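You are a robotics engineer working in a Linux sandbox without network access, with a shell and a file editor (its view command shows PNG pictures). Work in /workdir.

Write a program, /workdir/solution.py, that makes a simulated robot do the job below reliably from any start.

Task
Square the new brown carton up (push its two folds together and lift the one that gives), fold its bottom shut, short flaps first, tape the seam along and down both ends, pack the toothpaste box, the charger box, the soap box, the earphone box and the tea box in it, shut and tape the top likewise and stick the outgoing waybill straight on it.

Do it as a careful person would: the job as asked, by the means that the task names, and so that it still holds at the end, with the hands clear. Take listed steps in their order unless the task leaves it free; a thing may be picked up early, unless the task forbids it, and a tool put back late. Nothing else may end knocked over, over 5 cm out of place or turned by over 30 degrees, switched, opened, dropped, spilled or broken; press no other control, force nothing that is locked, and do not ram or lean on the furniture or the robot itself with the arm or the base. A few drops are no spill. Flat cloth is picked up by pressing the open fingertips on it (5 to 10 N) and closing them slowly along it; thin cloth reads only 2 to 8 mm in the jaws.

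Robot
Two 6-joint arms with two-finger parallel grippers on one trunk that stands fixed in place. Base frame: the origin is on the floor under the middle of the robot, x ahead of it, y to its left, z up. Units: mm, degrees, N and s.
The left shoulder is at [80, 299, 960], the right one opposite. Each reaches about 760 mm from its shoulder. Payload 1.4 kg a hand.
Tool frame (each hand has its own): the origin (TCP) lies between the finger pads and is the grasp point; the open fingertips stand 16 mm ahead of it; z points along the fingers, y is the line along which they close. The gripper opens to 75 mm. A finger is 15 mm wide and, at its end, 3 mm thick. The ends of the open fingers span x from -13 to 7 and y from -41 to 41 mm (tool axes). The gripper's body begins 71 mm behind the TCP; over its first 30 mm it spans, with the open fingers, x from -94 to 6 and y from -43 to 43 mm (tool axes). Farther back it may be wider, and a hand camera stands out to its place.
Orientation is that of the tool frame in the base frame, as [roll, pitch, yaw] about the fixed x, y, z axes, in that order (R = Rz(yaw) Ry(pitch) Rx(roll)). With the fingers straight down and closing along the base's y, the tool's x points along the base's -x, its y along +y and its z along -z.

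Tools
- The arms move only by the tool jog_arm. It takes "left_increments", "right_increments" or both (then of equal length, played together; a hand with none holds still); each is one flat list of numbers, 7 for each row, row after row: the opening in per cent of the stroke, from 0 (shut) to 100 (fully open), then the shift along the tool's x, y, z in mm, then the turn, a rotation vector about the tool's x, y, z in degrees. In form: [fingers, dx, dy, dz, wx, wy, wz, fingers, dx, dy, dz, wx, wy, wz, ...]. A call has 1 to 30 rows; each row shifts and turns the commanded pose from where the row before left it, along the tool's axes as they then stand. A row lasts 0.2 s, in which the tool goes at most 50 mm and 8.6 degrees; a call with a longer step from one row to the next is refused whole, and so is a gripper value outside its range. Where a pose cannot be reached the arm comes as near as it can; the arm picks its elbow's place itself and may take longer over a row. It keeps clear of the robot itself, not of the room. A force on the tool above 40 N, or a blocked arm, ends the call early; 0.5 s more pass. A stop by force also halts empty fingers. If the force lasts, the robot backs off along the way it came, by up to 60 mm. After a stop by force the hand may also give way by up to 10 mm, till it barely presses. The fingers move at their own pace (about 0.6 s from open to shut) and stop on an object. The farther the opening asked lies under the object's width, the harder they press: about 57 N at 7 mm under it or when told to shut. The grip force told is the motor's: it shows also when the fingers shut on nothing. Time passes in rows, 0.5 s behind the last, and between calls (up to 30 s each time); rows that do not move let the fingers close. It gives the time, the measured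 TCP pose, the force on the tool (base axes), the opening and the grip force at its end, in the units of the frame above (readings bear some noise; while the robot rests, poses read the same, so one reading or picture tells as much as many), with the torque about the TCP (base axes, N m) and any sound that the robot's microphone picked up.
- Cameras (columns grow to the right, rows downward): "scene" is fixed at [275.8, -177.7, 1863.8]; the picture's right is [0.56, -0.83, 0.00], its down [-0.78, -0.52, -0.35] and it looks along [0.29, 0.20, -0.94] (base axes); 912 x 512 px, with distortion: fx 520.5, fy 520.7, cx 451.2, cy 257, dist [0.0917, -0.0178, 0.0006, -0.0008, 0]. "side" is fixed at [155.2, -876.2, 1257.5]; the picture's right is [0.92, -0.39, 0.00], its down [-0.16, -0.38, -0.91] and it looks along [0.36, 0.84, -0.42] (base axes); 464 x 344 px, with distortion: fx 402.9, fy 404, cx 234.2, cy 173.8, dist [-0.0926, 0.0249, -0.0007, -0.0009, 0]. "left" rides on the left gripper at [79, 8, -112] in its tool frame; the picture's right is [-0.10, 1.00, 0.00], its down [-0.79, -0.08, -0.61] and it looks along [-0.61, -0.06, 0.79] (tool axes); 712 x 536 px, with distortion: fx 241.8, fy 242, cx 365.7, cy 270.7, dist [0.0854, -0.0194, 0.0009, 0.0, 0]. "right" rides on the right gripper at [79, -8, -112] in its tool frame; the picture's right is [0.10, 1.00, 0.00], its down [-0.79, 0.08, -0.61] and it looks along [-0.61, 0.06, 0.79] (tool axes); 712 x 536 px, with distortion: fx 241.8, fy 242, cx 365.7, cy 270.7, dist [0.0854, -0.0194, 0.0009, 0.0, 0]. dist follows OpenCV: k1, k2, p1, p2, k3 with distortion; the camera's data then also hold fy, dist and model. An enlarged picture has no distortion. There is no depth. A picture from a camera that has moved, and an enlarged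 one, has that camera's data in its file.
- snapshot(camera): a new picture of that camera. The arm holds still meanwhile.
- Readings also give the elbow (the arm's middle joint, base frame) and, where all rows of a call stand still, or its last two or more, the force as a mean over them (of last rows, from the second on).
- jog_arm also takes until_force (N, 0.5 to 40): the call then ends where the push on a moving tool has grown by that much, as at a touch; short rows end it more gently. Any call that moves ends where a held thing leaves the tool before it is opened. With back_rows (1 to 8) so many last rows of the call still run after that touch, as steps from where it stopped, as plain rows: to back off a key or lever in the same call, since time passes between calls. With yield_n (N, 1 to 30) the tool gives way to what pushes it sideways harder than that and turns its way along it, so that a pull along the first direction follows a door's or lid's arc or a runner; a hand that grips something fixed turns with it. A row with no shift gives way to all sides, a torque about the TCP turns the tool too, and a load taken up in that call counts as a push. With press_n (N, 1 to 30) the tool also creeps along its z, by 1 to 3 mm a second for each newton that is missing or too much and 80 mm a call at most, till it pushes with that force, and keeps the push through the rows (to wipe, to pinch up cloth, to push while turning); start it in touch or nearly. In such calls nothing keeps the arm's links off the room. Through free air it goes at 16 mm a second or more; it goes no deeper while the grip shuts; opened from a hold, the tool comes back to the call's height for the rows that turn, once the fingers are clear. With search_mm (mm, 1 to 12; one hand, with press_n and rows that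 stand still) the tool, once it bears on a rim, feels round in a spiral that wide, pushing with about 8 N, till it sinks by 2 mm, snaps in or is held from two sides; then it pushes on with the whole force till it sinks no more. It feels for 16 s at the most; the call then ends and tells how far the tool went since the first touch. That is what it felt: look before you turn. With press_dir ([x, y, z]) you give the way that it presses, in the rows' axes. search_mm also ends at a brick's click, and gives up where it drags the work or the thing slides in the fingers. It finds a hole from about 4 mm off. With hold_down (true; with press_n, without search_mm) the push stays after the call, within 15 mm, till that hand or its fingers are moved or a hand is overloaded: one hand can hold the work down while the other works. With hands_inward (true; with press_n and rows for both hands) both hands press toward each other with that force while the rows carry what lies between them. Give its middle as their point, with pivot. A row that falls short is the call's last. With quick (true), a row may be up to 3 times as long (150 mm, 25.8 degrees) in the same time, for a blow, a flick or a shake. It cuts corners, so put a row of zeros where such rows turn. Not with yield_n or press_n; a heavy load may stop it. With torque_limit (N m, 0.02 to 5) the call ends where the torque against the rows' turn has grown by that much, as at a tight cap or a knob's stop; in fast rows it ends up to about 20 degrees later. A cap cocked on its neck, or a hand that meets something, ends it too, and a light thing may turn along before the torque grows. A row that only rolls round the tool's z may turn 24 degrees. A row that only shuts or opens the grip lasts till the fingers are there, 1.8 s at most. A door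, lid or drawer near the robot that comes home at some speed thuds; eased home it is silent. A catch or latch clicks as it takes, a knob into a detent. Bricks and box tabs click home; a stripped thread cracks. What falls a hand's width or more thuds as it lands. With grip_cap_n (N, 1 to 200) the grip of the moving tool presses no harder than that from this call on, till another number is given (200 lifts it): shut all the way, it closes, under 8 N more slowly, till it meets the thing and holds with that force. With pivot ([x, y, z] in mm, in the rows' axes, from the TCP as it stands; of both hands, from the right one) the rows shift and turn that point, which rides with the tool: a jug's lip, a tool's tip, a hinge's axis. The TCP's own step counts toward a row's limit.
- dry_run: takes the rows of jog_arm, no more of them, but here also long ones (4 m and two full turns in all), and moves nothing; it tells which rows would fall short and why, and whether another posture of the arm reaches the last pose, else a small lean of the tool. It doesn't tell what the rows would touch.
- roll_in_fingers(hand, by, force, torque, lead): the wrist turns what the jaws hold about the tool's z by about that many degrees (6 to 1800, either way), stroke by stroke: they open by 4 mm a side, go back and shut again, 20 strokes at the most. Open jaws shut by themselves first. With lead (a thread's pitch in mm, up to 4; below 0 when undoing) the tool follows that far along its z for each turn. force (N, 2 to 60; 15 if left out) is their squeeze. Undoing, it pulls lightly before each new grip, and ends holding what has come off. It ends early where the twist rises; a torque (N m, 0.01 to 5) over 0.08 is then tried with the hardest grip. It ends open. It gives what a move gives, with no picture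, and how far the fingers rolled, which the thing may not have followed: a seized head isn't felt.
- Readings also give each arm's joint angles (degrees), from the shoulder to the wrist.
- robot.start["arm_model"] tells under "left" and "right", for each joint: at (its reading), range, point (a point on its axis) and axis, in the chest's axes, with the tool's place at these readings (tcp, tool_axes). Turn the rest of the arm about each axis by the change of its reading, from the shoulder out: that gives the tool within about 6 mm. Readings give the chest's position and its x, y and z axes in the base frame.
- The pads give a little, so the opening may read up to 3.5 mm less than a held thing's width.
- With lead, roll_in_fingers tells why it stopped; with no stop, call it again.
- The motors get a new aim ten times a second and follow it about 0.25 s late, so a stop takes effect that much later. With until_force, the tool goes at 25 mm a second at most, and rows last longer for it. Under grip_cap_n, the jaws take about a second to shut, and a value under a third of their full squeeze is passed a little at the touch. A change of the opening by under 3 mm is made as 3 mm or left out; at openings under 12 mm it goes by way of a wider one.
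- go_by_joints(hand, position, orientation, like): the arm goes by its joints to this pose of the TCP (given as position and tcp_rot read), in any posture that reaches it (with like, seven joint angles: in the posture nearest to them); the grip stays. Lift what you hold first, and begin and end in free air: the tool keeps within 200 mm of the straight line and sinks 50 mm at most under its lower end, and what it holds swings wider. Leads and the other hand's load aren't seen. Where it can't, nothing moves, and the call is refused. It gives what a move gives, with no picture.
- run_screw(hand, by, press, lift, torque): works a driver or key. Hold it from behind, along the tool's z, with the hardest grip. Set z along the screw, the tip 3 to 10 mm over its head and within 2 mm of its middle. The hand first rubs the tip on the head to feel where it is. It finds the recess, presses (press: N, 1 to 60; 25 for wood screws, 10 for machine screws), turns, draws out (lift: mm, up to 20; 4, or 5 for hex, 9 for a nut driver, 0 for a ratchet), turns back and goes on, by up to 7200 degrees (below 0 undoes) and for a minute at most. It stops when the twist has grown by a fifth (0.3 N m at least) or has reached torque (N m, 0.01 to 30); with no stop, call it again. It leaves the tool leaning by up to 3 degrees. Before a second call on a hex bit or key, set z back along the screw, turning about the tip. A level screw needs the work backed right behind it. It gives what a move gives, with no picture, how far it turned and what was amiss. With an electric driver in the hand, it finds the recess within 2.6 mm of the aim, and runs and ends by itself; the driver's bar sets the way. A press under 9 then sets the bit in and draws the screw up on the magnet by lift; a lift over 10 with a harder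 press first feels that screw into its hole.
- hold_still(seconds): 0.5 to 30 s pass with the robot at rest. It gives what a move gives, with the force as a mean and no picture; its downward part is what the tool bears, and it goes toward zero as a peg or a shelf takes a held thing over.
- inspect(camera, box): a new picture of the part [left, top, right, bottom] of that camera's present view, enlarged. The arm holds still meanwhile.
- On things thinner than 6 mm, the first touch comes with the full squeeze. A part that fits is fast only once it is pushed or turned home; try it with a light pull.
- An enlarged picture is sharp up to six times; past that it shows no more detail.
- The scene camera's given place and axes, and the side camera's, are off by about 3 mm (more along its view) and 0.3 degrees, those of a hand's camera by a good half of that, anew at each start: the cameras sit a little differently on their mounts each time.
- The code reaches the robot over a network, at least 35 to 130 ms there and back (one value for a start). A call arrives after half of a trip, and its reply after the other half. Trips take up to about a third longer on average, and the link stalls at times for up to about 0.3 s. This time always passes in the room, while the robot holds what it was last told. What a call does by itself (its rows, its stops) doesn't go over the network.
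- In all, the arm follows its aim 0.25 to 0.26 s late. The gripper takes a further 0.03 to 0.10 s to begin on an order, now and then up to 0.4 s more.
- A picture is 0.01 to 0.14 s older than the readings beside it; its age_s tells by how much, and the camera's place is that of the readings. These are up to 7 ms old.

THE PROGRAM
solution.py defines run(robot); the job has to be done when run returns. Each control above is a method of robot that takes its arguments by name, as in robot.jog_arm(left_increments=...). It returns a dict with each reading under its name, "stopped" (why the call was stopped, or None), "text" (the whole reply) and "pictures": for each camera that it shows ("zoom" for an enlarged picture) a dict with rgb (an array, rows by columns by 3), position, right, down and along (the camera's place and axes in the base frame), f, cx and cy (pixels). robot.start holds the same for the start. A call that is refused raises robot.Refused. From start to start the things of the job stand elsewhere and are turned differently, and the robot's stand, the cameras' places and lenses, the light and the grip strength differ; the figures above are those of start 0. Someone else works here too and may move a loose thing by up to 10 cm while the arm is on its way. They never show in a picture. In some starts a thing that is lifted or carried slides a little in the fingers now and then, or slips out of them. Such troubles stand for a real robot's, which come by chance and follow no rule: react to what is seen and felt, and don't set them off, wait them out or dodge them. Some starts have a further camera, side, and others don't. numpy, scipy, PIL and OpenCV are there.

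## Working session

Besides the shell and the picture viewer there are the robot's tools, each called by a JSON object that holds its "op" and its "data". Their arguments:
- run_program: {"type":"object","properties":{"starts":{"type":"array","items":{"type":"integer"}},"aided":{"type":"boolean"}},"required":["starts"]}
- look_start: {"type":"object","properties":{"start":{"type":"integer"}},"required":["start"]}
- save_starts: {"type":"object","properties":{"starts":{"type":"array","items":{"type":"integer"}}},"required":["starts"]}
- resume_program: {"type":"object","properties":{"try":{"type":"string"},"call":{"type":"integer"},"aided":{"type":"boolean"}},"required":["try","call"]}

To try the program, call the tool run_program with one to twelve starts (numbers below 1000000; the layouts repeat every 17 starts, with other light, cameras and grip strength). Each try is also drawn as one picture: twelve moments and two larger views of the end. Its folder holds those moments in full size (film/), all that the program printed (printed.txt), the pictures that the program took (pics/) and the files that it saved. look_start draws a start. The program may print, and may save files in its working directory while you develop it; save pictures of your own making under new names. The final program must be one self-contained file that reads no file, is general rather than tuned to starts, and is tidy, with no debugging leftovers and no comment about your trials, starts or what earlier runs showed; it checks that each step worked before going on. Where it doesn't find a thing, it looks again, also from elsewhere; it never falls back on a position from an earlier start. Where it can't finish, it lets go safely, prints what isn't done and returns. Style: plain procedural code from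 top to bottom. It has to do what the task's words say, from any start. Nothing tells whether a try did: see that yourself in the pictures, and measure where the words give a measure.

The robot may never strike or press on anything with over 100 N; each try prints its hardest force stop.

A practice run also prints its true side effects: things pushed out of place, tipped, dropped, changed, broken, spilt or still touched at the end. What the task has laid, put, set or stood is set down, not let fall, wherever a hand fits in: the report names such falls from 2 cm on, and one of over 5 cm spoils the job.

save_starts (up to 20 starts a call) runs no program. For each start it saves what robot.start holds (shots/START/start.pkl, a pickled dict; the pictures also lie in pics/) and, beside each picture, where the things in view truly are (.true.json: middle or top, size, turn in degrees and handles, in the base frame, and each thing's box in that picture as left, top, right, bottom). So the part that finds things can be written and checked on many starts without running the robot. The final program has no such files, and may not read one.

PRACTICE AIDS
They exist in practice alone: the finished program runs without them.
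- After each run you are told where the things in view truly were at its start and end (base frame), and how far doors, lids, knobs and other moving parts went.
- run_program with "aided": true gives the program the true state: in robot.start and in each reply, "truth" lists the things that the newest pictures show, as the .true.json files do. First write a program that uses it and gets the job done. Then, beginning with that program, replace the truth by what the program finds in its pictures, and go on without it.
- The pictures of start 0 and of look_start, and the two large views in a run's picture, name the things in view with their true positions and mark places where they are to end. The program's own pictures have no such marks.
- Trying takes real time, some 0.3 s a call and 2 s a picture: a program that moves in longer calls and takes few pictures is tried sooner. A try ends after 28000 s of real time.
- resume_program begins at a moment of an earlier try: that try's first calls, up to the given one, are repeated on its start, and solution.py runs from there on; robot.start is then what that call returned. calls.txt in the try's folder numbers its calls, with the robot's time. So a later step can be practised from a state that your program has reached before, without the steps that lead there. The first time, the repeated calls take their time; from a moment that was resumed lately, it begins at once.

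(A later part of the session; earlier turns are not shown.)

```bash
cd /workdir && cat src/a_base.py src/b_arm.py
```

```text
"""Squares up a carton, tapes its bottom, packs five boxes, tapes its top and labels it.

Units are mm, degrees and N. A pose is a 4 x 4 matrix in the base frame.
"""
from contextlib import suppress

import cv2
import numpy as np
from scipy.optimize import least_squares
from scipy.spatial.transform import Rotation

HANDS = ('left', 'right')
SIDE = {'left': 1.0, 'right': -1.0}
X, Y, Z = np.eye(3)
STATE = {}
ARM = {}


# ---------------------------------------------------------------- geometry

def rot(axis, degrees):
    a = np.asarray(axis, float) / np.linalg.norm(axis)
    k = np.array([[0, -a[2], a[1]], [a[2], 0, -a[0]], [-a[1], a[0], 0]])
    return np.eye(3) + sin(degrees) * k + (1 - cos(degrees)) * k @ k


def sin(degrees):
    return np.sin(np.radians(degrees))


def cos(degrees):
    return np.cos(np.radians(degrees))


def wrap(degrees, period=360):
    return (degrees + period / 2) % period - period / 2


def heading(vector):
    return np.degrees(np.arctan2(vector[1], vector[0]))


def unit(vector):
    return vector / (np.linalg.norm(vector, axis=-1, keepdims=True) + 1e-12)


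def pose(position, turn=np.eye(3)):
    T = np.eye(4)
    T[:3, :3], T[:3, 3] = turn, position
    return T


def shift(x=0.0, y=0.0, z=0.0):
    return pose([x, y, z])


def inv(T):
    return pose(-T[:3, :3].T @ T[:3, 3], T[:3, :3].T)


def xf(T, points):
    return np.asarray(points) @ T[:3, :3].T + T[:3, 3]


def to_vector(R):
    return np.degrees(Rotation.from_matrix(R).as_rotvec())


def from_vector(w):
    return Rotation.from_rotvec(np.radians(w)).as_matrix()


def axes(z, y):
    """The rotation with this z axis whose y axis lies as near to y as it can."""
    z = unit(np.asarray(z, float))
    y = unit(y - z * (y @ z))
    return np.array([np.cross(y, z), y, z]).T


def lean(towards=0.0, tilt=0.0, spin=0.0):
    """Fingers tilted from straight down towards a heading, then spun about their own axis."""
    return rot(Z, towards) @ rot(Y, -tilt) @ np.diag([-1.0, 1, -1]) @ rot(Z, spin)


def placed(point, turn, at):
    """The pose with this rotation that brings its own point `at` to `point`."""
    return pose(np.asarray(point, float) - turn @ at, turn)


def blend(A, B, t, at=np.zeros(3)):
    turn = A[:3, :3] @ from_vector(to_vector(A[:3, :3].T @ B[:3, :3]) * t)
    return placed(xf(A, at) * (1 - t) + xf(B, at) * t, turn, at)


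def rows_between(A, B, step, turn):
    angle = np.degrees(np.arccos(np.clip((np.sum(A[:3, :3] * B[:3, :3]) - 1) / 2, -1, 1)))
    return max(np.linalg.norm(B[:3, 3] - A[:3, 3]) / step, angle / turn)


def block(middle, yaw, size):
    """An obstacle: its middle, its axes and its half sizes."""
    return np.array(middle, float), rot(Z, yaw), np.array(size) / 2


def fail(why):
    raise RuntimeError(why)


# ---------------------------------------------------------------- the arms' model

LOW = np.array([-148.0, -88, 28, -88, 2, -118])
HIGH = np.array([173.0, 118, 170, 88, 178, 118])
UPRIGHT = np.array([0.0, 0, 90, 0, 90, 0])
STIFFNESS = np.radians([80.0, 80, 80, 10, 10, 10])      # N m per degree
FRICTION = np.array([0.22, 0.78, 0.62, 0.72, 0.5, 0.4])  # degrees by which a joint trails
TIP = np.array([-3.0, 0, 16])


def joint_lines(hand):
    s, y = SIDE[hand], 300 * SIDE[hand]
    points = np.array([[60, y, 960], [80, y, 960], [80, y, 1224], [325, y, 1284], [399, y, 1284], [434.3, y, 1284]])
    lines = np.array([[0, 0, -s], [0, 1, 0], [0, 1, 0], [0, 1, 0], [0, 0, s], [-s, 0, 0]])
    cross = np.array([np.cross(a, np.eye(3)).T for a in lines])
    return points, lines, cross, pose([565.3, y, 1240], rot(Y, 90))


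JOINTS = {hand: joint_lines(hand) for hand in HANDS}


def links(hand, q):
    """How each link has moved from the upright posture, and the tool's pose; q may be many."""
    points, _, cross, tool = JOINTS[hand]
    t = np.radians(np.asarray(q) - UPRIGHT)[..., None, None]
    M = np.zeros(t.shape[:-2] + (4, 4))
    M[..., :3, :3] = np.eye(3) + np.sin(t) * cross + (1 - np.cos(t)) * (cross @ cross)
    M[..., :3, 3] = points - (M[..., :3, :3] @ points[:, :, None])[..., 0]
    M[..., 3, 3] = 1
    for j in range(1, 6):
        M[..., j, :, :] = M[..., j - 1, :, :] @ M[..., j, :, :]
    return M, M[..., 5, :, :] @ tool


def levers(hand, q):
    """The tool's pose, and a point on each joint's axis and its direction."""
    points, lines = JOINTS[hand][:2]
    M, T = links(hand, q)
    return T, (M[:, :3, :3] @ points[:, :, None])[..., 0] + M[:, :3, 3], (M[:, :3, :3] @ lines[:, :, None])[..., 0]


def torques(hand, q, loads):
    """Joint torques with which points of the tool exert these forces."""
    T, points, lines = levers(hand, q)
    return sum((np.sum(lines * np.cross(xf(T, at) - points, force), 1) / 1000 for force, at in loads), np.zeros(6))


def tool_pose(hand, q, errors=None):
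    """Where the tool truly is at these joint readings, given the arm's calibrated errors."""
    errors = ARM[hand]['errors'] if errors is None else errors
    T, _, lines = levers(hand, q + errors[:6])
    return pose(T[:3, 3], from_vector(errors[6:9] @ lines[3:]) @ T[:3, :3])


def posture(hand, T):
    """The joint angles at which an ideal arm has its tool at T; T may be many. Out of reach, the elbow is straight."""
    side, R = SIDE[hand], T[..., :3, :3]
    x, y, z = np.moveaxis(T[..., :3, 3] + R @ [-44, 0, -166.3] - [60, 300 * side, 960], -1, 0)
    swing = np.arctan2(y, x)[..., None]
    ahead = np.cos(swing) * R[..., 0, :] + np.sin(swing) * R[..., 1, :]
    across = np.cos(swing) * R[..., 1, :] - np.sin(swing) * R[..., 0, :]
    pitch = wrap(np.degrees(np.arctan2(-R[..., 2, 2], ahead[..., 2])) - 45) + 45
    out, up = np.hypot(x, y) - 20 - 74 * cos(pitch), z + 74 * sin(pitch)
    bend = np.degrees(np.arccos(np.clip((out ** 2 + up ** 2 - 264 ** 2 - 252.24 ** 2) / (2 * 264 * 252.24), -1, 1)))
    shoulder = np.degrees(np.arctan2(out, up) - np.arctan2(252.24 * sin(bend), 264 + 252.24 * cos(bend)))
    return np.stack([-side * np.degrees(swing[..., 0]), shoulder, bend + 13.76, pitch - shoulder - bend + 76.24,
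                     90 + side * np.degrees(np.arcsin(np.clip(across[..., 2], -1, 1))),
                     -side * np.degrees(np.arctan2(across[..., 0], across[..., 1]))], -1)


def solve(hand, T):
    """The joint readings that truly bring the tool to T."""
    ideal = T
    for _ in range(3):
        q = posture(hand, ideal) - ARM[hand]['errors'][:6]
        ideal = pose(T[:3, 3], links(hand, q + ARM[hand]['errors'][:6])[1][:3, :3] @ tool_pose(hand, q)[:3, :3].T @ T[:3, :3])
    return q


def margin(q):
    """How far the joints stay from their limits; q may be many."""
    return np.minimum(q - LOW, HIGH - q).min(-1)


def eased(hand, T, tip=TIP):
    """The pose T, with the fingers leaned away from the shoulder about their tips as far as the wrist needs; T may be many."""
    poses, angles = np.reshape(T, (-1, 4, 4)), np.arange(0, 25, 3)
    tips = poses[:, :3] @ np.r_[tip, 1]
    pivots = unit(np.cross(tips - JOINTS[hand][0][0], Z))
    tries = np.array([poses] * len(angles))
    tries[..., :3, :3] = [from_vector(pivots * angle) @ poses[:, :3, :3] for angle in angles]
    tries[..., :3, 3] = tips - tries[..., :3, :3] @ tip
    best = np.argmax(np.minimum(margin(posture(hand, tries)), 14) - angles[:, None] / 20, 0)
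    return tries[best, np.arange(len(poses))].reshape(np.shape(T))


def lifted(hand, by, T=None):
    """The pose so far above T, or else above the hand's present aim."""
    return eased(hand, shift(z=by) @ (ARM[hand]['aim'] if T is None else T))


# ---------------------------------------------------------------- keeping clear

def hand_balls(gap):
    """Balls (x, y, z, radius in the tool frame) that fill the fingers, the gripper, its camera and the wrist."""
    balls = [(x, y, z, 22) for x in (-74, -44, -14) for y in (-24, 24) for z in (-92, -116)]
    balls += [(x, y, z, 9) for x in (-87, -1) for y in (-36, 36) for z in (-78, -96)]
    balls += [(79, 0, -118, 22), (50, 0, -122, 12), (20, 0, -126, 12), (-44, 0, -140, 38), (-44, 0, -170, 42)]
    for z in (12, 0, -14, -28, -44, -60):
        r = max(4, 1.5 + 0.13 * (16 - z))
        for x in np.arange(7 - r, r - 13 - 0.9 * (12 - z), -1.7 * r):
            balls += [(x, side * (gap / 2 + r - 2), z, r) for side in (-1, 1)]
    return np.array(balls, float)


def arm_balls(hand, q, gap, held=None):
    """For each posture the balls' middles, then their radii, and the leeway that the fingertips get."""
    M, T = links(hand, np.atleast_2d(q))
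    tool = hand_balls(gap) if held is None else np.r_[hand_balls(gap), held]
    points = JOINTS[hand][0]
    parts = [(T, tool[:, :3]), (M[:, 3], points[4:5] + 64 * Z), (M[:, 2], np.linspace(points[2], points[3], 6)),
             (M[:, 1], np.linspace(points[1], points[2], 5)[2:4])]
    middles = np.concatenate([p @ F[:, :3, :3].transpose(0, 2, 1) + F[:, None, :3, 3] for F, p in parts], 1)
    leeway = np.zeros(middles.shape[1])
    leeway[:len(hand_balls(gap))] = np.clip(34 - 0.45 * (16 - hand_balls(gap)[:, 2]), 0, None)
    return middles.astype('f4'), np.r_[tool[:, 3], 37, np.full(8, 42.0)], leeway


def as_obstacle(hand, q, gap, held=None):
    middles, radii, _ = arm_balls(hand, q, gap, held)
    keep = (radii > 11) | (np.arange(len(radii)) % 5 == 0)
    return middles[:, keep].reshape(-1, 3), np.tile(np.maximum(radii[keep], 10), len(middles))


def clearance(hand, q, blocks, gap, held=None, other=None, working=False):
    """For each posture, how far the arm and what it holds stay from the blocks and the other arm."""
    middles, radii, leeway = arm_balls(hand, q, gap, held)
    far = np.full(middles.shape[:2], 1e3, 'f4')
    for middle, turn, half in blocks:
        x, y, z = np.abs((middles - np.float32(middle)) @ np.float32(turn)).transpose(2, 0, 1) - np.float32(half)[:, None, None]
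        outside = np.sqrt(np.maximum(x, 0) ** 2 + np.maximum(y, 0) ** 2 + np.maximum(z, 0) ** 2)
        far = np.minimum(far, outside + np.minimum(np.maximum(np.maximum(x, y), z), 0))
    if other is not None:
        squares = (middles ** 2).sum(2)[..., None] - 2 * middles @ other[0].T + (other[0] ** 2).sum(1)
        far = np.minimum(far, (np.sqrt(np.maximum(squares, 0)) - other[1]).min(2) - 15)
    return (far - radii + leeway * working).min(1)


def rate(hand, ways, blocks, gap, held=None, other=None):
    """For each way, a row of tool poses, the least of its joints' margin and its clearance."""
    q = posture(hand, np.array(ways))
    score = 1.5 * margin(q).min(1)
    for k in range(q.shape[1]):
        good = score > 0
        if good.any():
            score[good] = np.minimum(score[good], clearance(hand, q[good, k], blocks, gap, held, other, True))
    return score


def other_hand(hand):
    return HANDS[hand == 'left']


def other_arm(hand):
    other = other_hand(hand)
    return as_obstacle(other, joints(other), finger_gap(other), ARM[other]['held'])


def route(hand, start, end, blocks, gap, room=28):
    """Postures from start to end between which the joints can move evenly without touching anything."""
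    other, held = other_arm(hand), ARM[hand]['held']
    weights = np.array([7, 7, 6, 4, 3, 1.5])

    def far(q):
        return clearance(hand, q, blocks, gap, held, other)

    def length(step):
        return np.linalg.norm(step * weights, axis=-1)

    def free(a, b):
        q = np.linspace(a, b, int(length(b - a) / 15) + 2)
        need = np.minimum(ends[0] + 0.08 * length(q - start), ends[1] + 0.08 * length(q - end)) - 3
        return (far(q) >= np.minimum(room, need)).all()

    ends = far(np.array([start, end]))
    if free(start, end):
        return [start, end]
    chance = np.random.default_rng(1)
    t = chance.random((600, 1))
    vias = start * (1 - t) + end * t + chance.normal(size=(600, 6)) * chance.uniform(4, 35, (600, 1))
    vias = np.clip(vias, LOW + 5, HIGH - 5)
    vias = vias[far(vias) > room]
    outward, inward = [], []
    for via in vias[np.argsort(length(vias - start) + length(vias - end))][:200]:
        out, home = free(start, via), free(via, end)
        if out and home:
            return [start, via, end]
        outward += [via] * bool(out)
        inward += [via] * bool(home)
    for a in outward[:14]:
        for b in inward[:14]:
            if free(a, b):
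                return [start, a, b, end]
    return route(hand, start, end, blocks, gap, room / 2) if room > 10 else fail(f'no clear way for the {hand} arm')


# ---------------------------------------------------------------- moving

def note(reply):
    if 'left_position' in reply:
        STATE['reply'] = reply
    STATE['heard'] += [line for line in reply.get('text', '').split('\n') if line.startswith('heard')]
    return reply


def reading(hand, reply=None):
    reply = reply or STATE['reply']
    return pose(reply[hand + '_position'], Rotation.from_euler('xyz', reply[hand + '_tcp_rot'], degrees=True).as_matrix())


def joints(hand):
    return posture(hand, reading(hand))


def where(hand):
    return tool_pose(hand, joints(hand))


def finger_gap(hand):
    return STATE['reply'][hand + '_finger_gap']


def take_stock(hand):
    """Makes the place where the arm stands its aim, as the robot does after a stop."""
    ARM[hand].update(sent=reading(hand), q=joints(hand), aim=where(hand), force=np.zeros(3), way=np.zeros(6), trim=np.zeros(6))


def begin(robot):
    STATE.update({'robot': robot, 'heard': [], 'whole': {}, 'table colour': {}, 'scene error': np.zeros(6), 'retries': 0, 'otherwise': [], 'walls': []})
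    note(robot.start if 'left_position' in robot.start else robot.hold_still(seconds=0.5))
    for hand in HANDS:
        ARM[hand] = dict(errors=np.zeros(12), opening=100.0, point=TIP, weight=[], held=None, load=None)
        take_stock(hand)


def command(hand, q, force=np.zeros(3)):
    """The pose to ask of the soft arm so that it reaches q and exerts this force there."""
    arm = ARM[hand]
    arm['way'] = np.clip(arm['way'] + (q - arm['q']) / 0.15, -1, 1)
    arm['q'], arm['force'] = q, force
    give = torques(hand, q, arm['weight'] + [(force, arm['point'])]) / STIFFNESS
    return links(hand, np.clip(q + give + FRICTION * arm['way'] + arm['trim'], LOW + 0.5, HIGH - 0.5))[1]


def cut_short(hands, reply):
    """Takes stock after a call that ended early. That is a trouble, unless the hands fell only a little short of their aims."""
    short = max(np.linalg.norm(off_aim(hand)) for hand in hands)
    print('cut short:', round(short), reply['stopped'] or [line for line in reply['text'].split('\n') if 'out of reach' in line])
    for hand in hands:
        if not reply['stopped']:
            with suppress(STATE['robot'].Refused):
                note(STATE['robot'].go_by_joints(hand=hand, position=reply[hand + '_position'], orientation=reply[hand + '_tcp_rot']))
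        take_stock(hand)
        if not reply['stopped']:
            ARM[hand]['sent'] = reading(hand, reply)
    if reply['stopped'] or short > 30:
        fail(reply['stopped'] or 'an arm does not get where it should')


def send(tracks, openings=None, **options):
    """Plays rows of commanded poses, for one hand or both."""
    last = {hand: ARM[hand]['sent'] for hand in tracks}
    rows = []
    for k in range(len(next(iter(tracks.values())))):
        parts = int(max(rows_between(last[hand], tracks[hand][k], 49, 8.4) for hand in tracks)) + 1
        rows += [{hand: blend(last[hand], tracks[hand][k], (i + 1) / parts) for hand in tracks} for i in range(parts)]
        last = rows[-1]
    for hand, opening in (openings or {}).items():
        ARM[hand]['opening'] = float(opening)
    for first in range(0, len(rows), 30):
        increments = {hand + '_increments': [] for hand in tracks}
        for row in rows[first:first + 30]:
            for hand, T in row.items():
                step = inv(ARM[hand]['sent']) @ T
                increments[hand + '_increments'] += [ARM[hand]['opening'], *step[:3, 3].tolist(), *to_vector(step[:3, :3]).tolist()]
                ARM[hand]['sent'] = T
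        reply = note(STATE['robot'].jog_arm(**increments, **options))
        if reply['stopped'] or 'out of reach' in reply['text']:
            return cut_short(list(tracks), reply)


def follow(step=25, turn=6, openings=None, **ways):
    """Moves the hands together in straight lines through their stations: poses, or (pose, force to exert)."""
    ways = {hand: way if isinstance(way, list) else [way] for hand, way in ways.items()}
    tracks = {hand: [] for hand in ways}
    for k in range(max(map(len, ways.values()))):
        goals = {hand: way[min(k, len(way) - 1)] for hand, way in ways.items()}
        goals = {hand: goal if isinstance(goal, tuple) else (goal, np.zeros(3)) for hand, goal in goals.items()}
        rows = int(max(max(rows_between(ARM[hand]['aim'], T, step, turn), np.linalg.norm(force - ARM[hand]['force']) * 4 / step)
                       for hand, (T, force) in goals.items())) + 1
        for hand, (T, force) in goals.items():
            arm = ARM[hand]
            before = arm['force']
            for t in np.arange(1, rows + 1) / rows:
                q = solve(hand, blend(arm['aim'], T, t, arm['point']))
                if margin(q) < -4:
                    for moved in ways:
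                        take_stock(moved)
                    fail(f'the {hand} arm cannot reach {T[:3, 3].round()}')
                tracks[hand].append(command(hand, q, before * (1 - t) + np.asarray(force) * t))
            arm['aim'] = T
    send(tracks, openings)


def travel(hand, T, blocks, opening=None):
    """Takes the hand to T through free air, by a way that keeps clear of the blocks and the other arm."""
    arm = ARM[hand]
    end = solve(hand, T)
    if margin(end) < -1:
        fail(f'the {hand} arm cannot reach {T[:3, 3].round()}')
    gap = max(finger_gap(hand), 0.75 * (opening or 0))
    way, track = route(hand, arm['q'], end, blocks, gap), []
    pace = (38, 6.5) if arm['held'] is None else (28, 5)
    arm['trim'] = arm['trim'] * bool(arm['weight'])
    for a, b in zip(way, way[1:]):
        q = np.linspace(a, b, 21)
        poses, care = links(hand, q)[1], 45 / np.clip(clearance(hand, q[1:], blocks, gap, arm['held']), 18, 45)
        rows = np.r_[0, np.cumsum(care * [rows_between(A, B, *pace) for A, B in zip(poses, poses[1:])])]
        track += [command(hand, a + (b - a) * t) for t in np.interp(np.linspace(0, rows[-1], int(rows[-1]) + 2)[1:], rows, np.linspace(0, 1, 21))]
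    arm['aim'] = T
    send({hand: track}, None if opening is None else {hand: opening})


def fingers(rows=3, **openings):
    send({hand: [ARM[hand]['sent']] * rows for hand in openings}, openings)


def off_aim(hand):
    """How far the hand's working point stands from where it should."""
    arm = ARM[hand]
    return xf(where(hand), arm['point']) - xf(arm['aim'], arm['point'])


def trim(hand, against=None, gain=1.0, turning=True):
    """Learns from the readings how far the arm stays off its aim, except along what it presses against."""
    arm = ARM[hand]
    free = arm['aim'] if turning else shift(*-off_aim(hand)) @ where(hand)
    free = free if against is None else pose(against * (off_aim(hand) @ against)) @ free
    arm['trim'] = np.clip(arm['trim'] + gain * (solve(hand, free) - joints(hand)), -7, 7)


def relax(hand):
    ARM[hand]['trim'] = np.zeros(6)


def settle(*hands, within=1.5):
    """Corrects the hands, in free air, until they stand where they should. A joint that has to turn back overcomes its friction anew."""
    for back_gain in (0.3, -0.5, -0.5, -0.5):
        off = [hand for hand in hands if np.linalg.norm(off_aim(hand)) > within]
        if not off:
            return
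        for hand in off:
            arm = ARM[hand]
            error = solve(hand, arm['aim']) - joints(hand)
            way = np.where(np.abs(error) > 0.12, np.sign(error), arm['way'])
            trim(hand, gain=np.where(way * arm['way'] < 0, back_gain, 1))
            arm['way'] = way
        send({hand: [command(hand, ARM[hand]['q'], ARM[hand]['force'])] for hand in off})


def touch_down(**poses):
    """Lowers the hands towards these poses until their tips bear on something. Tells how much higher than expected that is."""
    follow(6, **{hand: shift(z=7) @ T for hand, T in poses.items()})
    free, found = {hand: STATE['reply'][hand + '_contact_force'][2] for hand in poses}, {}
    for height in np.arange(4, -18, -3):
        follow(4, **{hand: shift(z=height) @ T for hand, T in poses.items() if hand not in found})
        for hand in set(poses) - set(found):
            if STATE['reply'][hand + '_contact_force'][2] > min(free[hand], 6) + 5.5:
                found[hand] = height + off_aim(hand)[2] + 1
        if len(found) == len(poses):
            print('  touch', {hand: round(found[hand], 1) for hand in poses})
            return found
    return fail('the fingertips meet nothing')


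def wait(seconds):
    note(STATE['robot'].hold_still(seconds=seconds))
```

```bash
cd /workdir && cat src/c_carton.py src/c_room.py src/d_see.py
```

```text
# ---------------------------------------------------------------- the carton's model
# Its frame lies in its middle: x along the long walls, z towards the end that is being worked on.
# Walls and flaps are numbered short +x, short -x, long +y, long -y; flaps 4 to 7 are at the other end.

TABLE = 750.0
LENGTH, WIDTH, BOARD, FLAP = 220.0, 150.0, 3.5, 75.5
HALF_HEIGHT = (47.0, 47.0, 50.5, 50.5)
HALF_SPAN = (WIDTH / 2, WIDTH / 2, LENGTH / 2, LENGTH / 2)
LID = 54.0


def carton(T, corner=90.0, flaps=np.zeros(8)):
    return dict(pose=T, corner=corner, flaps=np.array(flaps, float))


def with_folds(box, flaps, fold):
    folds = box['flaps'].copy()
    folds[list(flaps)] = fold
    return {**box, 'flaps': folds}


def wall_frame(k, corner=90.0):
    """In the middle of a wall's inner face: x along the wall, y outward."""
    half_turn = pose(np.zeros(3), rot(Z, 180 * (k % 2)))
    if k < 2:
        return half_turn @ pose(LENGTH / 2 * X, rot(Z, corner - 180))
    return half_turn @ pose(rot(Z, corner) @ X * WIDTH / 2)


def flap_frame(k, fold, corner=90.0):
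    """In the middle of a flap's crease, on its inner face: x along the crease, y outward, z to its edge."""
    end = pose(np.zeros(3), rot(Y, 180 * (k // 4)))
    return wall_frame(k % 4, corner) @ end @ pose(HALF_HEIGHT[k % 4] * Z, rot(X, fold))


def panels(box):
    """The four walls and eight flaps, as blocks."""
    found = []
    for k in range(4):
        T = box['pose'] @ wall_frame(k, box['corner'])
        found.append((xf(T, Y * BOARD / 2), T[:3, :3], np.array([HALF_SPAN[k], BOARD / 2, HALF_HEIGHT[k]])))
    for k in range(8):
        T = box['pose'] @ flap_frame(k, box['flaps'][k], box['corner'])
        found.append((xf(T, [0, BOARD / 2, FLAP / 2]), T[:3, :3], np.array([HALF_SPAN[k % 4] - 2.5, BOARD / 2, FLAP / 2])))
    return found


CUBE = np.array([[i, j, k] for i in (-1, 1) for j in (-1, 1) for k in (-1, 1)], float)


def corners(blocks):
    return np.array([middle + (CUBE * half) @ turn.T for middle, turn, half in blocks])


def seam_heading(box):
    return heading(box['pose'][:3, 0])


def is_upright(box):
    return box['pose'][2, 2] > 0.9


def footprint(box):
    """The upright block that holds the whole carton."""
    turn = rot(Z, seam_heading(box))
    points = corners(panels(box)).reshape(-1, 3) @ turn
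    return turn @ (points.max(0) + points.min(0)) / 2, turn, np.ptp(points, axis=0) / 2


def set_down(box, spot, turn, lift=0.0):
    """The carton turned thus, with its middle over the spot and its lowest point `lift` over the table."""
    lowest = corners(panels({**box, 'pose': pose(np.zeros(3), turn)}))[..., 2].min()
    return {**box, 'pose': pose([spot[0], spot[1], TABLE + lift - lowest], turn)}


def on_face(frame, turn, at, tip):
    """The tool pose with this rotation whose fingertip rests on a panel's outer face, at its point (x, z)."""
    reach = np.abs(frame[:3, 1] @ turn) @ [7.5, 2.5, 0]
    return placed(xf(frame, [at[0], BOARD + reach, at[1]]), turn, tip)


# ---------------------------------------------------------------- the room

# A thing's parts: where they lie in its frame, their length, width and top, and their colour beside the table's.
SHAPES = {
    'toothpaste box': [dict(at=(0, 0), size=(145, 40, 34), colour=(-0.42, 0.06, -0.1))],
    'charger box': [dict(at=(0, 0), size=(75, 52, 34), colour=(0.14, 0.08, 0.25))],
    'soap box': [dict(at=(0, 0), size=(80, 52, 30), colour=(0.56, 0.24, -0.25))],
    'earphone box': [dict(at=(0, 0), size=(72, 50, 28), colour=(0.14, 0.09, -0.95))],
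    'tea box': [dict(at=(0, 0), size=(68, 50, 40), colour=(-0.25, -0.28, -0.25))],
    'gun': [dict(at=(0, 0), size=(130, 22, 43), colour=(-0.22, 0.46, -0.4)),
            dict(at=(124.5, 27.4), size=(108, 108, 52), colour=(0.58, -0.5, -0.25), round=True),
            dict(at=(124.5, 27.4), size=(76, 76, 54), colour=(-0.2, 0.45, -0.35), round=True)],
    'feeder': [dict(at=(0, 0), size=(105, 118, 75), colour=(0.1, 0.17, -0.95)),
               dict(at=(-36, 0), size=(94, 60, 75), colour=(0.14, 0.08, 0.2))],
}
GUN_HEAD = dict(at=(160, -18), size=(168, 60, 52))
BOXES = [name for name in SHAPES if name.endswith('box')]
WEIGHTS = {'gun': (3.3, (115, 10, 23)), **{name: (0.7, (0, 0, 17)) for name in BOXES}}
THINGS = {}
PARKED = {hand: pose([200, 300 * SIDE[hand], 1010], lean()) for hand in HANDS}
ROOM = [block([21, 0, 798], 0, [300, 900, 100]), block([6, 0, 813], 0, [300, 900, 100]), block([-50, 0, 1300], 0, [70, 70, 900]),
        block([60, 300, 920], 0, [100, 100, 160]), block([60, -300, 920], 0, [100, 100, 160]),
        block([700, 0, TABLE - 50], 0, [1100, 3000, 100])]
ANYTHING = block([700, 0, TABLE], 0, [1100, 3000, 156])


def bulk(name, T):
    """The blocks that a thing fills when it lies at T."""
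    parts = SHAPES[name][:2] + [GUN_HEAD] * (name == 'gun')
    return [(xf(T, [*part['at'], part['size'][2] / 2]), T[:3, :3], np.array(part['size']) / 2) for part in parts]


def surroundings(*but):
    """Everything that an arm has to keep clear of, but for the things named."""
    blocks = ROOM + STATE['walls'] + [part for name, T in THINGS.items() if name not in but for part in bulk(name, T)]
    return blocks if 'carton' in but else blocks + panels(STATE['carton'])


def apart(blocks, others):
    """How far upright blocks stay from other ones, seen from above; below zero where they overlap."""
    gaps = [1e3]
    for middle, turn, half in blocks:
        for other_middle, other_turn, other_half in others:
            ways = np.r_[turn.T[:2], other_turn.T[:2]]
            gaps.append((np.abs(ways @ (middle - other_middle)) - np.abs(ways @ turn) @ half - np.abs(ways @ other_turn) @ other_half).max())
    return min(gaps)


def room_for(blocks):
    return apart(blocks, [part for name, T in THINGS.items() for part in bulk(name, T)])


def choose(what, options, scores):
    """The best option; after a trouble, any one that is nearly as good."""
    scores = np.asarray(scores, float)
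    best = int(np.argmax(scores + 5 * np.random.random(len(scores)) * (scores > 0) * (STATE['retries'] > 0)))
    if 'enter' not in what: print(what, round(scores[best]), options[best] if np.ndim(options[best]) < 2 else best)
    if scores[best] < -2:
        fail(f'no room to {what}')
    return options[best]


def park(hand, opening=None):
    travel(hand, PARKED[hand], surroundings(), opening)


def back_off(hand):
    """Opens fingers that pinch something, and draws them back and up as far as the arm can."""
    if np.linalg.norm(xf(ARM[hand]['aim'], TIP) - xf(PARKED[hand], TIP)) < 30:
        return
    relax(hand)
    follow(12, **{hand: where(hand)})
    if ARM[hand]['held'] is None and finger_gap(hand) > 1:
        fingers(4, **{hand: min(100, finger_gap(hand) / 0.75 + 25)})
    for step in (lambda T: T @ shift(z=-35), lambda T: shift(z=25) @ T):
        T = eased(hand, step(ARM[hand]['aim']))
        if rate(hand, [[T]], ROOM + STATE['walls'], finger_gap(hand), None, other_arm(hand))[0] > 0:
            follow(10, **{hand: T})


def bring(poses, opening):
    """Takes both hands to their poses, first the one whose place is the freer."""
    first, second = sorted(poses, key=lambda hand: -clearance(hand, solve(hand, poses[hand]), [], 40, None, other_arm(hand))[0])
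    if clearance(first, solve(first, poses[first]), [], 40, None, other_arm(first))[0] < 15:
        park(second)
    for hand in (first, second):
        travel(hand, poses[hand], surroundings(), opening[hand] if isinstance(opening, dict) else opening)
    settle(*poses)


# ---------------------------------------------------------------- pictures

CAMERA_AT = np.array([79.0, 0, -112])
TABLE_GREEN = np.array([-0.19, -0.17])
SIGHT = unit(np.array([-0.26, 0, 1]))


def take_view(camera, picture):
    place = pose(picture['position'], np.array([picture['right'], picture['down'], picture['along']]).T)
    lens = np.array([[picture['f'], 0, picture['cx']], [0, picture.get('fy', picture['f']), picture['cy']], [0, 0, 1]])
    view = dict(camera=camera, rgb=picture['rgb'], lens=lens, dist=np.array(picture.get('dist', np.zeros(5)), float), place=place,
                arms=[as_obstacle(hand, joints(hand), finger_gap(hand), ARM[hand]['held']) for hand in HANDS if hand != camera])
    if camera in HANDS:
        view.update(q=joints(camera), gap=finger_gap(camera), place=inv(reading(camera)) @ place)
    return view


def look(camera, point=None, radius=200):
    """A new picture; enlarged about a point, if one is given."""
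    robot, whole = STATE['robot'], STATE['whole'].get(camera)
    if camera in HANDS:
        wait(0.6)
    if point is not None and whole is not None:
        whole = {**whole, 'q': joints(camera)} if camera in HANDS else whole
        size = np.array(whole['rgb'].shape[1::-1])
        half = radius * whole['lens'][0, 0] / np.linalg.norm(view_pose(whole)[:3, 3] - point) * size / size[1]
        middle = np.clip(project(whole, point)[0], half, size - half)
        if (half < size / 2).all():
            box = np.r_[middle - half, middle + half].astype(int).tolist()
            return take_view(camera, note(robot.inspect(camera=camera, box=box))['pictures']['zoom'])
    STATE['whole'][camera] = take_view(camera, note(robot.snapshot(camera=camera))['pictures'][camera])
    return STATE['whole'][camera]


def view_pose(view):
    if view['camera'] in HANDS:
        return tool_pose(view['camera'], view['q']) @ pose(ARM[view['camera']]['errors'][9:]) @ view['place']
    error = STATE['scene error']
    return pose(view['place'][:3, 3] + error[:3], from_vector(error[3:]) @ view['place'][:3, :3])


def project(view, points):
    """The pixels at which points are seen; far outside the picture for those that lie beside or behind the camera."""
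    x, y, z = xf(inv(view_pose(view)), np.reshape(points, (-1, 3))).T
    ahead = z > 0.5 * np.hypot(x, y)
    x, y = x / np.where(ahead, z, 1e9), y / np.where(ahead, z, 1e9)
    r, (k1, k2, p1, p2, _) = x * x + y * y, view['dist']
    grow = 1 + k1 * r + k2 * r * r
    flat = np.c_[x * grow + 2 * p1 * x * y + p2 * (r + 2 * x * x), y * grow + 2 * p2 * x * y + p1 * (r + 2 * y * y), np.ones(len(x))]
    return np.where(ahead[:, None], flat @ view['lens'][:2].T, -1e4)


def sight_lines(view, pixels):
    """The directions, in the camera's axes, in which these pixels look."""
    if len(pixels) == 0:
        return np.zeros((0, 3))
    flat = cv2.undistortPoints(np.array(pixels, float).reshape(-1, 1, 2), view['lens'], view['dist'])[:, 0]
    return unit(np.c_[flat, np.ones(len(flat))])


def on_plane(view, pixels, height):
    T = view_pose(view)
    rays = sight_lines(view, pixels) @ T[:3, :3].T
    return T[:3, 3] + rays * (height - T[2, 3]) / np.minimum(rays[:, 2:], -1e-3)


def sample(view, image, points, outside=0):
    """What an image that goes with this view shows at points in space, laid out in rows and columns."""
    pixels = project(view, points).reshape(points.shape[:2] + (2,)).astype('f4')
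    return cv2.remap(image.astype('f4'), pixels, None, cv2.INTER_LINEAR, borderValue=(outside,) * 3)


def grid(frame, xs, ys):
    return xf(frame, np.stack(np.meshgrid(xs, ys, [0.0], indexing='ij'), -1)[:, :, 0])


def tint(view):
    """For each pixel, how much redder, bluer and brighter it is than the table, as logarithms."""
    if 'tint' not in view:
        red, green, blue = np.log(cv2.GaussianBlur(view['rgb'].astype('f4'), (0, 0), 0.8) + 4).transpose(2, 0, 1)
        colour = np.dstack([red - green, blue - green, green])
        if view['camera'] not in STATE['table colour']:
            seen = sample(view, colour, grid(shift(z=TABLE), np.arange(330, 620, 6), np.arange(-500, 500, 6))).reshape(-1, 3)
            seen = seen[(seen[:, 2] > 3.9) & (np.abs(seen[:, :2] - TABLE_GREEN).max(1) < 0.14)]
            alike = (np.abs(seen[::8, None, :2] - seen[:, :2]).max(2) < 0.025)
            STATE['table colour'][view['camera']] = np.median(seen[alike[np.argmax(alike.sum(1))]], 0)
        view['tint'] = (colour - STATE['table colour'][view['camera']]).transpose(2, 0, 1)
    return view['tint']


def is_table(view, within=0.11):
    red, blue, light = tint(view)
    return (np.hypot(red, blue) < within) & (light > -1.1)


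def is_brown(view):
    red, blue, light = tint(view)
    return (red > 0.18) & (blue < -0.08) & (np.abs(red - blue - 0.58) < 0.25) & (light > -1.6)


def grow(mask, by):
    """Widens a mask by so many pixels, or narrows it."""
    disc = cv2.getStructuringElement(cv2.MORPH_ELLIPSE, (2 * abs(by) + 1,) * 2)
    return (cv2.dilate if by > 0 else cv2.erode)(mask.astype('u1'), disc) > 0


def patches(mask, least):
    """The connected parts of a mask that have at least so many pixels, the largest first."""
    _, labels, stats, _ = cv2.connectedComponentsWithStats(mask.astype('u1'), connectivity=4)
    return [labels == k for k in 1 + np.argsort(-stats[1:, 4]) if stats[k, 4] >= least]


def outline(view, inside, thing, most=160):
    """Sight lines along the border of `inside`, where it runs between the thing and the bare table."""
    table = np.any(patches(grow(is_table(view), -1), inside.size / 100) + [np.zeros_like(inside)], 0)
    border = grow(inside, 1) & ~grow(inside, -1) & grow(table, 4) & grow(thing, 3)
    pixels = np.argwhere(border)[:, ::-1]
    return view, sight_lines(view, np.random.default_rng(0).permutation(pixels)[:most])


def ray_gaps(outlines, blocks):
    """By how much each sight line misses the blocks; below zero, how deep it runs through them."""
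    places = [view_pose(view) for view, _ in outlines]
    origins = np.concatenate([np.tile(T[:3, 3], (len(lines), 1)) for T, (_, lines) in zip(places, outlines)])
    rays = np.concatenate([lines @ T[:3, :3].T for T, (_, lines) in zip(places, outlines)])
    middles, turns, halves = map(np.array, zip(*blocks))
    along, one, two = rays @ turns, [1, 2, 0], [2, 0, 1]
    reach = halves[:, None, one] * np.abs(along[..., two]) + halves[:, None, two] * np.abs(along[..., one])
    gaps = np.abs(np.cross((origins - middles[:, None]) @ turns, along)) - reach
    return (gaps / np.sqrt(np.maximum(1 - along ** 2, 1e-6))).max(2).min(0)


def fit(gaps, guess, leeway, scales=(12, 4, 1.5)):
    """The values near the guess that make the gaps small, outliers aside, and the gaps that remain."""
    guess, leeway = np.array(guess, float), np.array(leeway, float)

    def errors(change, scale):
        miss = gaps(guess + change * leeway) / scale
        return np.r_[np.sign(miss) * np.sqrt(np.log1p(miss ** 2)) / 3, change]

    change = np.zeros(len(guess))
    for scale in scales:
        change = least_squares(errors, change, args=(scale,), ftol=1e-3, xtol=1e-3, max_nfev=15).x
    return guess + change * leeway, gaps(guess + change * leeway)


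def viewpoints(hand, target, distances, blocks):
    """Hand poses, and their postures, that show the target from these distances."""
    turns = [lean(towards, tilt, towards - yaw) for towards in range(-180, 180, 30) for tilt in range(0, 61, 15)
             for yaw in range(-90, 91, 30) if tilt or not towards]
    poses = np.array([placed(target - distance * turn @ SIGHT, turn, CAMERA_AT) for turn in turns for distance in distances])
    poses = poses[(margin(posture(hand, poses)) > 10) & (poses[:, 0] @ np.r_[CAMERA_AT, 1] > min(target[0] - 90, 230))]
    if len(poses):
        poses = poses[clearance(hand, posture(hand, poses), blocks, 75, ARM[hand]['held'], other_arm(hand)) > 30]
    return poses, posture(hand, poses)
```

```bash
cd /workdir && cat src/e_find.py
```

```text
# ---------------------------------------------------------------- finding the things

def flat_carton(x, y, seam):
    return set_down(carton(np.eye(4), 2.0), (x, y), rot(Z, seam) @ rot(X, -90))


def carton_outline(view, box, leeway):
    """The outline of the brown patches that lie where the carton is expected."""
    expected = np.zeros(view['rgb'].shape[:2], 'u1')
    things = [part for name, T in THINGS.items() for part in bulk(name, T)]
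    for blocks, wider, value in ((panels(box), leeway, 1), (things, 8, 0)):
        for middle, turn, half in blocks:
            pixels = project(view, middle + (CUBE * (half + wider)) @ turn.T)
            if (pixels[:, 0] > -1e4).all():
                cv2.fillConvexPoly(expected, cv2.convexHull(pixels.astype('i4')), value)
    return outline(view, tint(view)[0] - tint(view)[1] > 0.28, is_brown(view) & (expected & beside_arms(view) > 0))


def spot_flat_carton(view):
    """Where the large brown sheet lies, and the heading of its length."""
    points = grid(shift(z=TABLE + 8), np.arange(100, 800, 4), np.arange(-450, 450, 4))
    brown = grow(grow(grow(sample(view, is_brown(view), points) > 0.5, 2), -14), 12)
    for patch in patches(brown, 2500)[:1]:
        (x, y), (a, b), angle = cv2.minAreaRect(points[patch][:, :2].astype('f4'))
        spot = [x, y, (angle + 45) % 90 + 45]
        seen = [carton_outline(view, flat_carton(*spot), 50)]
        spot, gaps = fit(lambda p: ray_gaps(seen, panels(flat_carton(*p))), spot, [50, 50, 10], (25, 8, 3))
        if (np.abs(gaps) < 4).sum() > 70:
            return spot
    return None


def fit_carton(box, views, flaps, corner, leeway):
    """The carton near this one that best explains its outline in these views, and the share of the outline that it explains."""
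    tilt = rot(Z, -seam_heading(box)) @ box['pose'][:3, :3]
    seen = [carton_outline(view, box, leeway + 30) for view in views]
    if len(seen[-1][1]) < 40:
        return 0, box

    def model(values):
        return set_down(with_folds({**box, 'corner': values[3]}, flaps, values[4:]), values[:2], rot(Z, values[2]) @ tilt)

    here, (view, lines) = box['pose'][:3, 3], seen[-1]
    rays, eye = lines @ view_pose(view)[:3, :3].T, view_pose(view)[:3, 3]
    there = np.percentile(eye + rays * (here[2] - eye[2]) / rays[:, 2:], (5, 95), axis=0).mean(0)
    best = 0, box
    for spot, turn in [(here, 0), (there, 0), (there, leeway / 3), (there, -leeway / 3)] + [(here + leeway * way, 0) for way in (X, Y, -X, -Y)]:
        if best[0] < 0.86:
            guess = np.r_[spot[:2], seam_heading(box) + turn, box['corner'], box['flaps'][list(flaps)]]
            values, gaps = fit(lambda p: ray_gaps(seen, panels(model(p))), guess,
                               np.r_[leeway, leeway, leeway / 3, corner, [15] * len(flaps)], (20, 7, 2.5))
            best = max(best, (np.mean(np.abs(gaps) < 3), model(values)), key=lambda found: found[0])
    return best


def find_carton(flaps=(), corner=1.0, leeway=30):
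    """Corrects the carton's place, its corner angle and these flaps.

    While they do not fit its outline, it looks from elsewhere too, and considers the other ways in which it may have come to lie.
    """
    middle = STATE['carton']['pose'][:3, 3]
    for attempt, hands in enumerate(((), (), ('left',), HANDS)):
        views = []
        for hand in hands:
            views += look_from(hand, middle, (380, 420, 460), surroundings() + [block(middle, 0, [420, 420, 260])], attempt)
            park(hand)
        views.append(look('scene', middle, 280 + 30 * attempt))
        share, box = max((fit_carton(box, views, flaps, corner, leeway + 35 * attempt)
                          for box in [STATE['carton']] + STATE['otherwise'] * (attempt > 0)), key=lambda found: found[0])
        print('  found', box['pose'][:2, 3].round(), round(seam_heading(box), 1), round(box['corner'], 1), box['flaps'].round(), round(share, 2))
        if share > 0.8 - 0.07 * attempt:
            STATE.update(carton=box, otherwise=[])
            return
    fail('the carton is not to be seen as it should stand')


def carton_moved():
    """Tells whether the carton's outline has left its known place; if so, finds it again with the arms away."""
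    box = STATE['carton']
    seen = carton_outline(look('scene', box['pose'][:3, 3], 280), box, 110)
    print('  outline', len(seen[1]), np.mean(np.abs(ray_gaps([seen], panels(box))) < 6).round(2) if len(seen[1]) else 0)
    if len(seen[1]) < 25 or np.mean(np.abs(ray_gaps([seen], panels(box))) < 6) > 0.6:
        return False
    print('again, moved')
    for hand in HANDS:
        back_off(hand)
        park(hand)
    find_carton(leeway=80)
    return True


def beside_arms(view):
    """The pixels that no arm covers."""
    clear = np.ones(view['rgb'].shape[:2], 'u1')
    for middles, radii in view['arms']:
        sizes = (radii + 10) * view['lens'][0, 0] / np.linalg.norm(middles - view_pose(view)[:3, 3], axis=1)
        for pixel, size in zip(project(view, middles).astype(int).tolist(), sizes):
            cv2.circle(clear, pixel, int(size), 0, -1)
    return clear


def unhidden(view, points):
    """How much a view counts at each point: nothing where an arm is in the way, little where it looks askew."""
    T = view_pose(view)
    rays = unit(points - T[:3, 3])
    weight = sample(view, beside_arms(view), points) * rays[..., 2] ** 4
    if view['camera'] in HANDS:
        x, y, z = np.moveaxis(rays @ (T @ inv(view['place']))[:3, :3], -1, 0)
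        between = (np.abs(y) < (view['gap'] / 2 - 6) / 160 * np.hypot(x, z)) & (x > -1.3 * z)
        weight *= (x > -0.55 * z) | (np.abs(y) > (view['gap'] / 2 + 24) / 72 * np.abs(x)) | between
    else:
        weight *= points[..., 0] > 190
    return weight


def likeness(views, points, colour):
    """How much the views agree that this colour is seen at each point."""
    total, weights = 0, 0.05
    for view in views:
        weight = unhidden(view, points)
        seen = cv2.GaussianBlur(sample(view, tint(view).transpose(1, 2, 0), points), (0, 0), 1.2)
        spread = np.array([0.07, 0.06, 0.45]) + 0.3 * np.abs(colour)
        total, weights = total + weight * np.exp(-(((seen - colour) / spread) ** 2).sum(2) / 2), weights + weight
    return total / weights


def covers(part, points, margin=0):
    x, y = np.moveaxis(np.abs(points[..., :2] - part['at']), -1, 0)
    length, width = np.array(part['size'][:2]) / 2 + margin
    return np.hypot(x, y) < length if part.get('round') else (x < length) & (y < width)


def colour_matches(name, views, middle, reach, yaws):
    """The free places, each with its likeliest headings, where a thing's colours are seen best with bare table round them, and how well."""
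    parts = SHAPES[name]
    span = 4 * (max(abs(part['at'][0]) + part['size'][0] // 2 for part in parts) // 4 + 7)
    xs, ys = (np.arange(m - r - span, m + r + span, 4.0) for m, r in zip(middle, reach))
    maps = [likeness(views, grid(shift(z=TABLE + part['size'][2]), xs, ys), part['colour']) for part in parts]
    maps.append(likeness(views, grid(shift(z=TABLE + 15), xs, ys), np.zeros(3)))
    points = grid(shift(z=TABLE + 30), xs, ys)
    shown = 1 - 0.05 / (0.05 + sum(unhidden(view, points) for view in views))
    free = (np.abs(points[..., :2] - middle) <= reach).all(2)
    free &= np.linalg.norm(points - JOINTS[HANDS[name not in BOXES]][0][0], axis=2) < 740
    for taken, turn, half in STATE['walls'] + [part for other, T in THINGS.items() if other != name for part in bulk(other, T)]:
        free &= (np.abs((points - taken) @ turn) > half + 12).any(2)
    scores = []
    for yaw in yaws:
        local = grid(pose(np.zeros(3), rot(Z, -yaw)), *[np.arange(-span, span + 1, 4)] * 2)
        masks = [covers(part, local, -4) & ~np.any([covers(top, local) for top in parts[k + 1:]] + [local[..., 2] > 0], 0)
                 for k, part in enumerate(parts)]
        masks.append(np.any([covers(part, local, 24) for part in parts], 0) & ~np.any([covers(part, local, 8) for part in parts], 0))
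        means = [cv2.filter2D(image, -1, mask / mask.sum()) / (cv2.filter2D(shown, -1, mask / mask.sum()) + 0.1) ** 0.75
                 for image, mask in zip(maps, masks)]
        scores.append(free * np.prod(np.maximum(means, 0), 0) ** (1 / len(means)))
    scores, found = np.array(scores).reshape(len(yaws), -1), []
    points = points.reshape(-1, 3) - 30 * Z
    for _ in range(3):
        near = np.linalg.norm(points - points[np.argmax(scores.max(0))], axis=1) < 50
        there = scores * near
        found += [(there[k].max(), pose(points[np.argmax(there[k])], rot(Z, yaws[k]))) for k in np.argsort(-there.max(1))[:6]]
        scores -= there
    return found


def rim(part):
    """Points along the edge of a part's top, and the directions that lead outward there."""
    length, width, height = part['size']
    if part.get('round'):
        outward = np.array([rot(Z, angle) @ X for angle in range(0, 360, 10)])
        points = outward * length / 2
    else:
        sides = [(s * X, Y, length, width) for s in (-1, 1)] + [(s * Y, X, width, length) for s in (-1, 1)]
        outward = np.repeat([side[0] for side in sides], 12, 0)
        points = np.array([out * far / 2 + t * along * wide for out, along, far, wide in sides for t in np.linspace(-0.44, 0.44, 12)])
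    return points + [*part['at'], height], outward


NUDGES = [np.array([pose([step * x, step * y, 0], rot(Z, turn * w)) for x in range(-reach, reach + 1) for y in range(-reach, reach + 1) for w in range(-3, 4)])
          for step, turn, reach in ((2.5, 2.5, 6), (1.2, 1.2, 3), (0.5, 0.5, 3))]


def sharpen(parts, T, views):
    """Shifts and turns a pose until the edges of the parts' tops lie on edges in the pictures. Tells also how well they do."""
    points, outward = map(np.concatenate, zip(*map(rim, parts)))
    weights = np.array([unhidden(view, xf(T, points)[None])[0] for view in views])
    weights *= weights.mean(1, keepdims=True) ** 2
    weights /= weights.sum(0) + 0.1 * weights.max() + 1e-9
    shown = weights.sum(0).reshape(-1, 12).mean(1)
    for nudges, across in zip(NUDGES, (2.4, 1.6, 1.2)):
        tries = T @ nudges
        sides = [(points + s * across * outward) @ tries[:, :3, :3].transpose(0, 2, 1) + tries[:, None, :3, 3] for s in (-1, 1)]
        edges = np.zeros(sides[0].shape[:2])
        for view, weight in zip(views, weights):
            if weight.mean() > 0.05:
                inside, outside = (sample(view, tint(view).transpose(1, 2, 0), side) for side in sides)
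                edges += np.tanh(np.linalg.norm((inside - outside) * [6, 6, 2.5], axis=2)) * weight
        scores = np.sqrt(edges.reshape(len(tries), -1, 12).mean(2) * shown).mean(1) ** 2 / (shown.mean() + 0.05) ** 1.6
        T = tries[np.argmax(scores)]
    return scores.max(), T


def search(name, views, middle, reach, yaws):
    """The pose at which a thing's colours and edges are seen best, and how well."""
    matches = colour_matches(name, views, middle, reach, yaws)
    found = [(colour, *sharpen(SHAPES[name], T, views)) for colour, T in matches if colour >= 0.6 * matches[0][0]]
    colour, edges, T = max(found, key=lambda match: match[0] * match[1] ** 2)
    STATE['parts'] = colour, edges
    return np.sqrt(colour * edges), T


def search_table(name, views):
    return search(name, views, (STATE['front'] + 270, 0), (300, 620), range(-90, 90, 12) if name in BOXES else range(-120, 121, 12))


def unknown_things(near):
    """What the arms keep clear of while they do not know what stands on the table."""
    return ROOM + [ANYTHING, block([near + 500, 0, TABLE], 0, [500, 3000, 560]),
                   block([500, 650, 1000], 0, [1500, 300, 1000]), block([100, 500, 1021], 0, [300, 110, 50])]


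def calibrate(views, spot):
    """Finds the errors of the arms and of the scene camera with which all views agree on the flat carton."""
    def gaps(values):
        STATE['scene error'], ARM['left']['errors'], ARM['right']['errors'] = np.split(values[3:], [6, 18])
        return ray_gaps(seen, panels(flat_carton(*values[:3])))

    start = np.r_[spot, np.zeros(30)]
    leeway = np.r_[30, 30, 5, [3] * 3, [0.3] * 3, ([1.0] * 6 + [2.5] * 3 + [2, 2, 3]) * 2]
    seen = [carton_outline(view, flat_carton(*spot), 45) for view in views]
    values, left = fit(gaps, start, leeway, (25, 8, 3, 1.5))
    if np.median(np.abs(left)) > 3:
        fail('the cameras do not agree on where the carton lies')
    for hand in HANDS:
        ARM[hand]['aim'] = tool_pose(hand, ARM[hand]['q'])
    return values[:3]


def find_room(views):
    """Finds the table's front edge, the wall with the door on the left, and the card that stands behind the carton."""
    xs, ys = np.arange(100, 1100, 4), np.arange(-500, 700, 4)
    points = grid(shift(z=TABLE), xs, ys)
    bare = likeness(views, points, np.zeros(3)) > 0.3
    front = xs[np.argmax(bare.sum(1) > 40)]
    left = ys[::-1][np.argmax(bare[(xs > front) & (xs < front + 600)].sum(0)[::-1] > 25)]
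    STATE.update(front=front, left=left)
    STATE['walls'] = [block([500, left + 150, 1000], 0, [1500, 300, 1000]), block([front - 130, left, 1021], 0, [260, 120, 50])]
    x, y = STATE['carton']['pose'][:2, 3]
    solid = grow(grow(~bare & (points[..., 0] > x + 200) & (np.abs(points[..., 1] - y) < 420), -12), 12)
    foot = np.c_[xs[np.argmax(solid, 0)], ys][solid.any(0)]
    near, slope = np.median(foot[np.abs(foot[:, 1] - y) < 100, 0]), 0
    (near, slope), gaps = fit(lambda p: foot[:, 0] - p[0] - p[1] * (foot[:, 1] - y), [near, slope], [100, 0.3], (20, 6))
    foot = foot[np.abs(gaps) < 15]
    card = pose(np.r_[(foot[0] + foot[-1]) / 2, TABLE], rot(Z, -np.degrees(np.arctan(slope))) @ rot(Y, 30))
    STATE['walls'].append((xf(card, [50, 0, 170]), card[:3, :3], np.array([50, np.linalg.norm(foot[-1] - foot[0]) / 2 + 10, 170])))


def tour(hand, middle, blocks):
    """Pictures of the flat carton from postures that differ as much as they can."""
    poses, q = viewpoints(hand, middle, (280, 330, 400), blocks)
    chosen = [int(np.argmax(margin(q)))]
    for _ in range(6):
        chosen.append(int(np.argmax(np.linalg.norm((q[:, None] - q[chosen]) * [2, 1.5, 1.5, 1, 1, 0.6], axis=2).min(1))))
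    views = []
    for k in sorted(chosen, key=lambda k: q[k, 5]):
        travel(hand, poses[k], blocks)
        views.append(look(hand))
    return views


def look_from(hand, target, distances, blocks, choice=0):
    """A picture of the target from as straight above as the arm easily gets, or from a lesser choice of place."""
    poses, q = viewpoints(hand, target, distances, blocks)
    if len(poses) == 0:
        return []
    steep = -(poses[:, :3, :3] @ SIGHT)[:, 2]
    order = np.argsort(np.abs(q - ARM[hand]['q']).max(1) / 300 - steep - np.minimum(margin(q), 25) / 200)
    travel(hand, poses[order[7 * choice % len(order)]], blocks)
    return [look(hand)]


def look_round(views, blocks):
    """Adds pictures from the hands of those parts of the table that the arms hid from the scene camera."""
    points = grid(shift(z=TABLE + 35), STATE['front'] + np.arange(-20, 460, 10), np.arange(-540, STATE['left'] - 30, 10))
    tried = np.zeros(points.shape[:2], bool)
    for _ in range(7):
        unseen = (np.max([unhidden(view, points) for view in views], 0) < 0.5) & ~tried
        depth = cv2.distanceTransform(np.pad(unseen, 1).astype('u1'), cv2.DIST_L2, 3)[1:-1, 1:-1]
        if depth.max() < 2.9:
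            break
        target = points.reshape(-1, 3)[np.argmax(depth)]
        tried |= np.linalg.norm(points - target, axis=2) < 50
        views += look_from(HANDS[int(target[1] < 0)], target, (340, 290), blocks + [ANYTHING])


def survey():
    """Calibrates arms and cameras on the flat carton, and finds everything on the table."""
    for hand in HANDS:
        travel(hand, PARKED[hand], unknown_things(330), 100)
    for _ in range(3):
        whole = look('scene')
        spot = spot_flat_carton(whole)
        if spot is not None:
            break
    else:
        fail('the flat carton is not to be seen')
    blocks, middle = unknown_things(spot[0]), np.r_[spot[:2], TABLE]
    close, wide = [look('scene', middle, 240)], [whole]
    for hand in HANDS:
        close += tour(hand, middle, blocks)
        travel(hand, PARKED[hand], blocks)
    STATE['carton'] = flat_carton(*calibrate(close, spot))
    find_room(wide + close)
    look_round(wide, ROOM + STATE['walls'])
    find_room(wide + close)
    scores = {}
    for name in sorted(SHAPES, key=lambda name: name == 'charger box'):
        scores[name], THINGS[name] = search_table(name, wide)
    print('survey', *[round(score, 2) for score in scores.values()])
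    for name in SHAPES:
        if scores[name] < 0.5:
            find_thing(name, HANDS[name not in BOXES])
    for hand in HANDS:
        park(hand)
```

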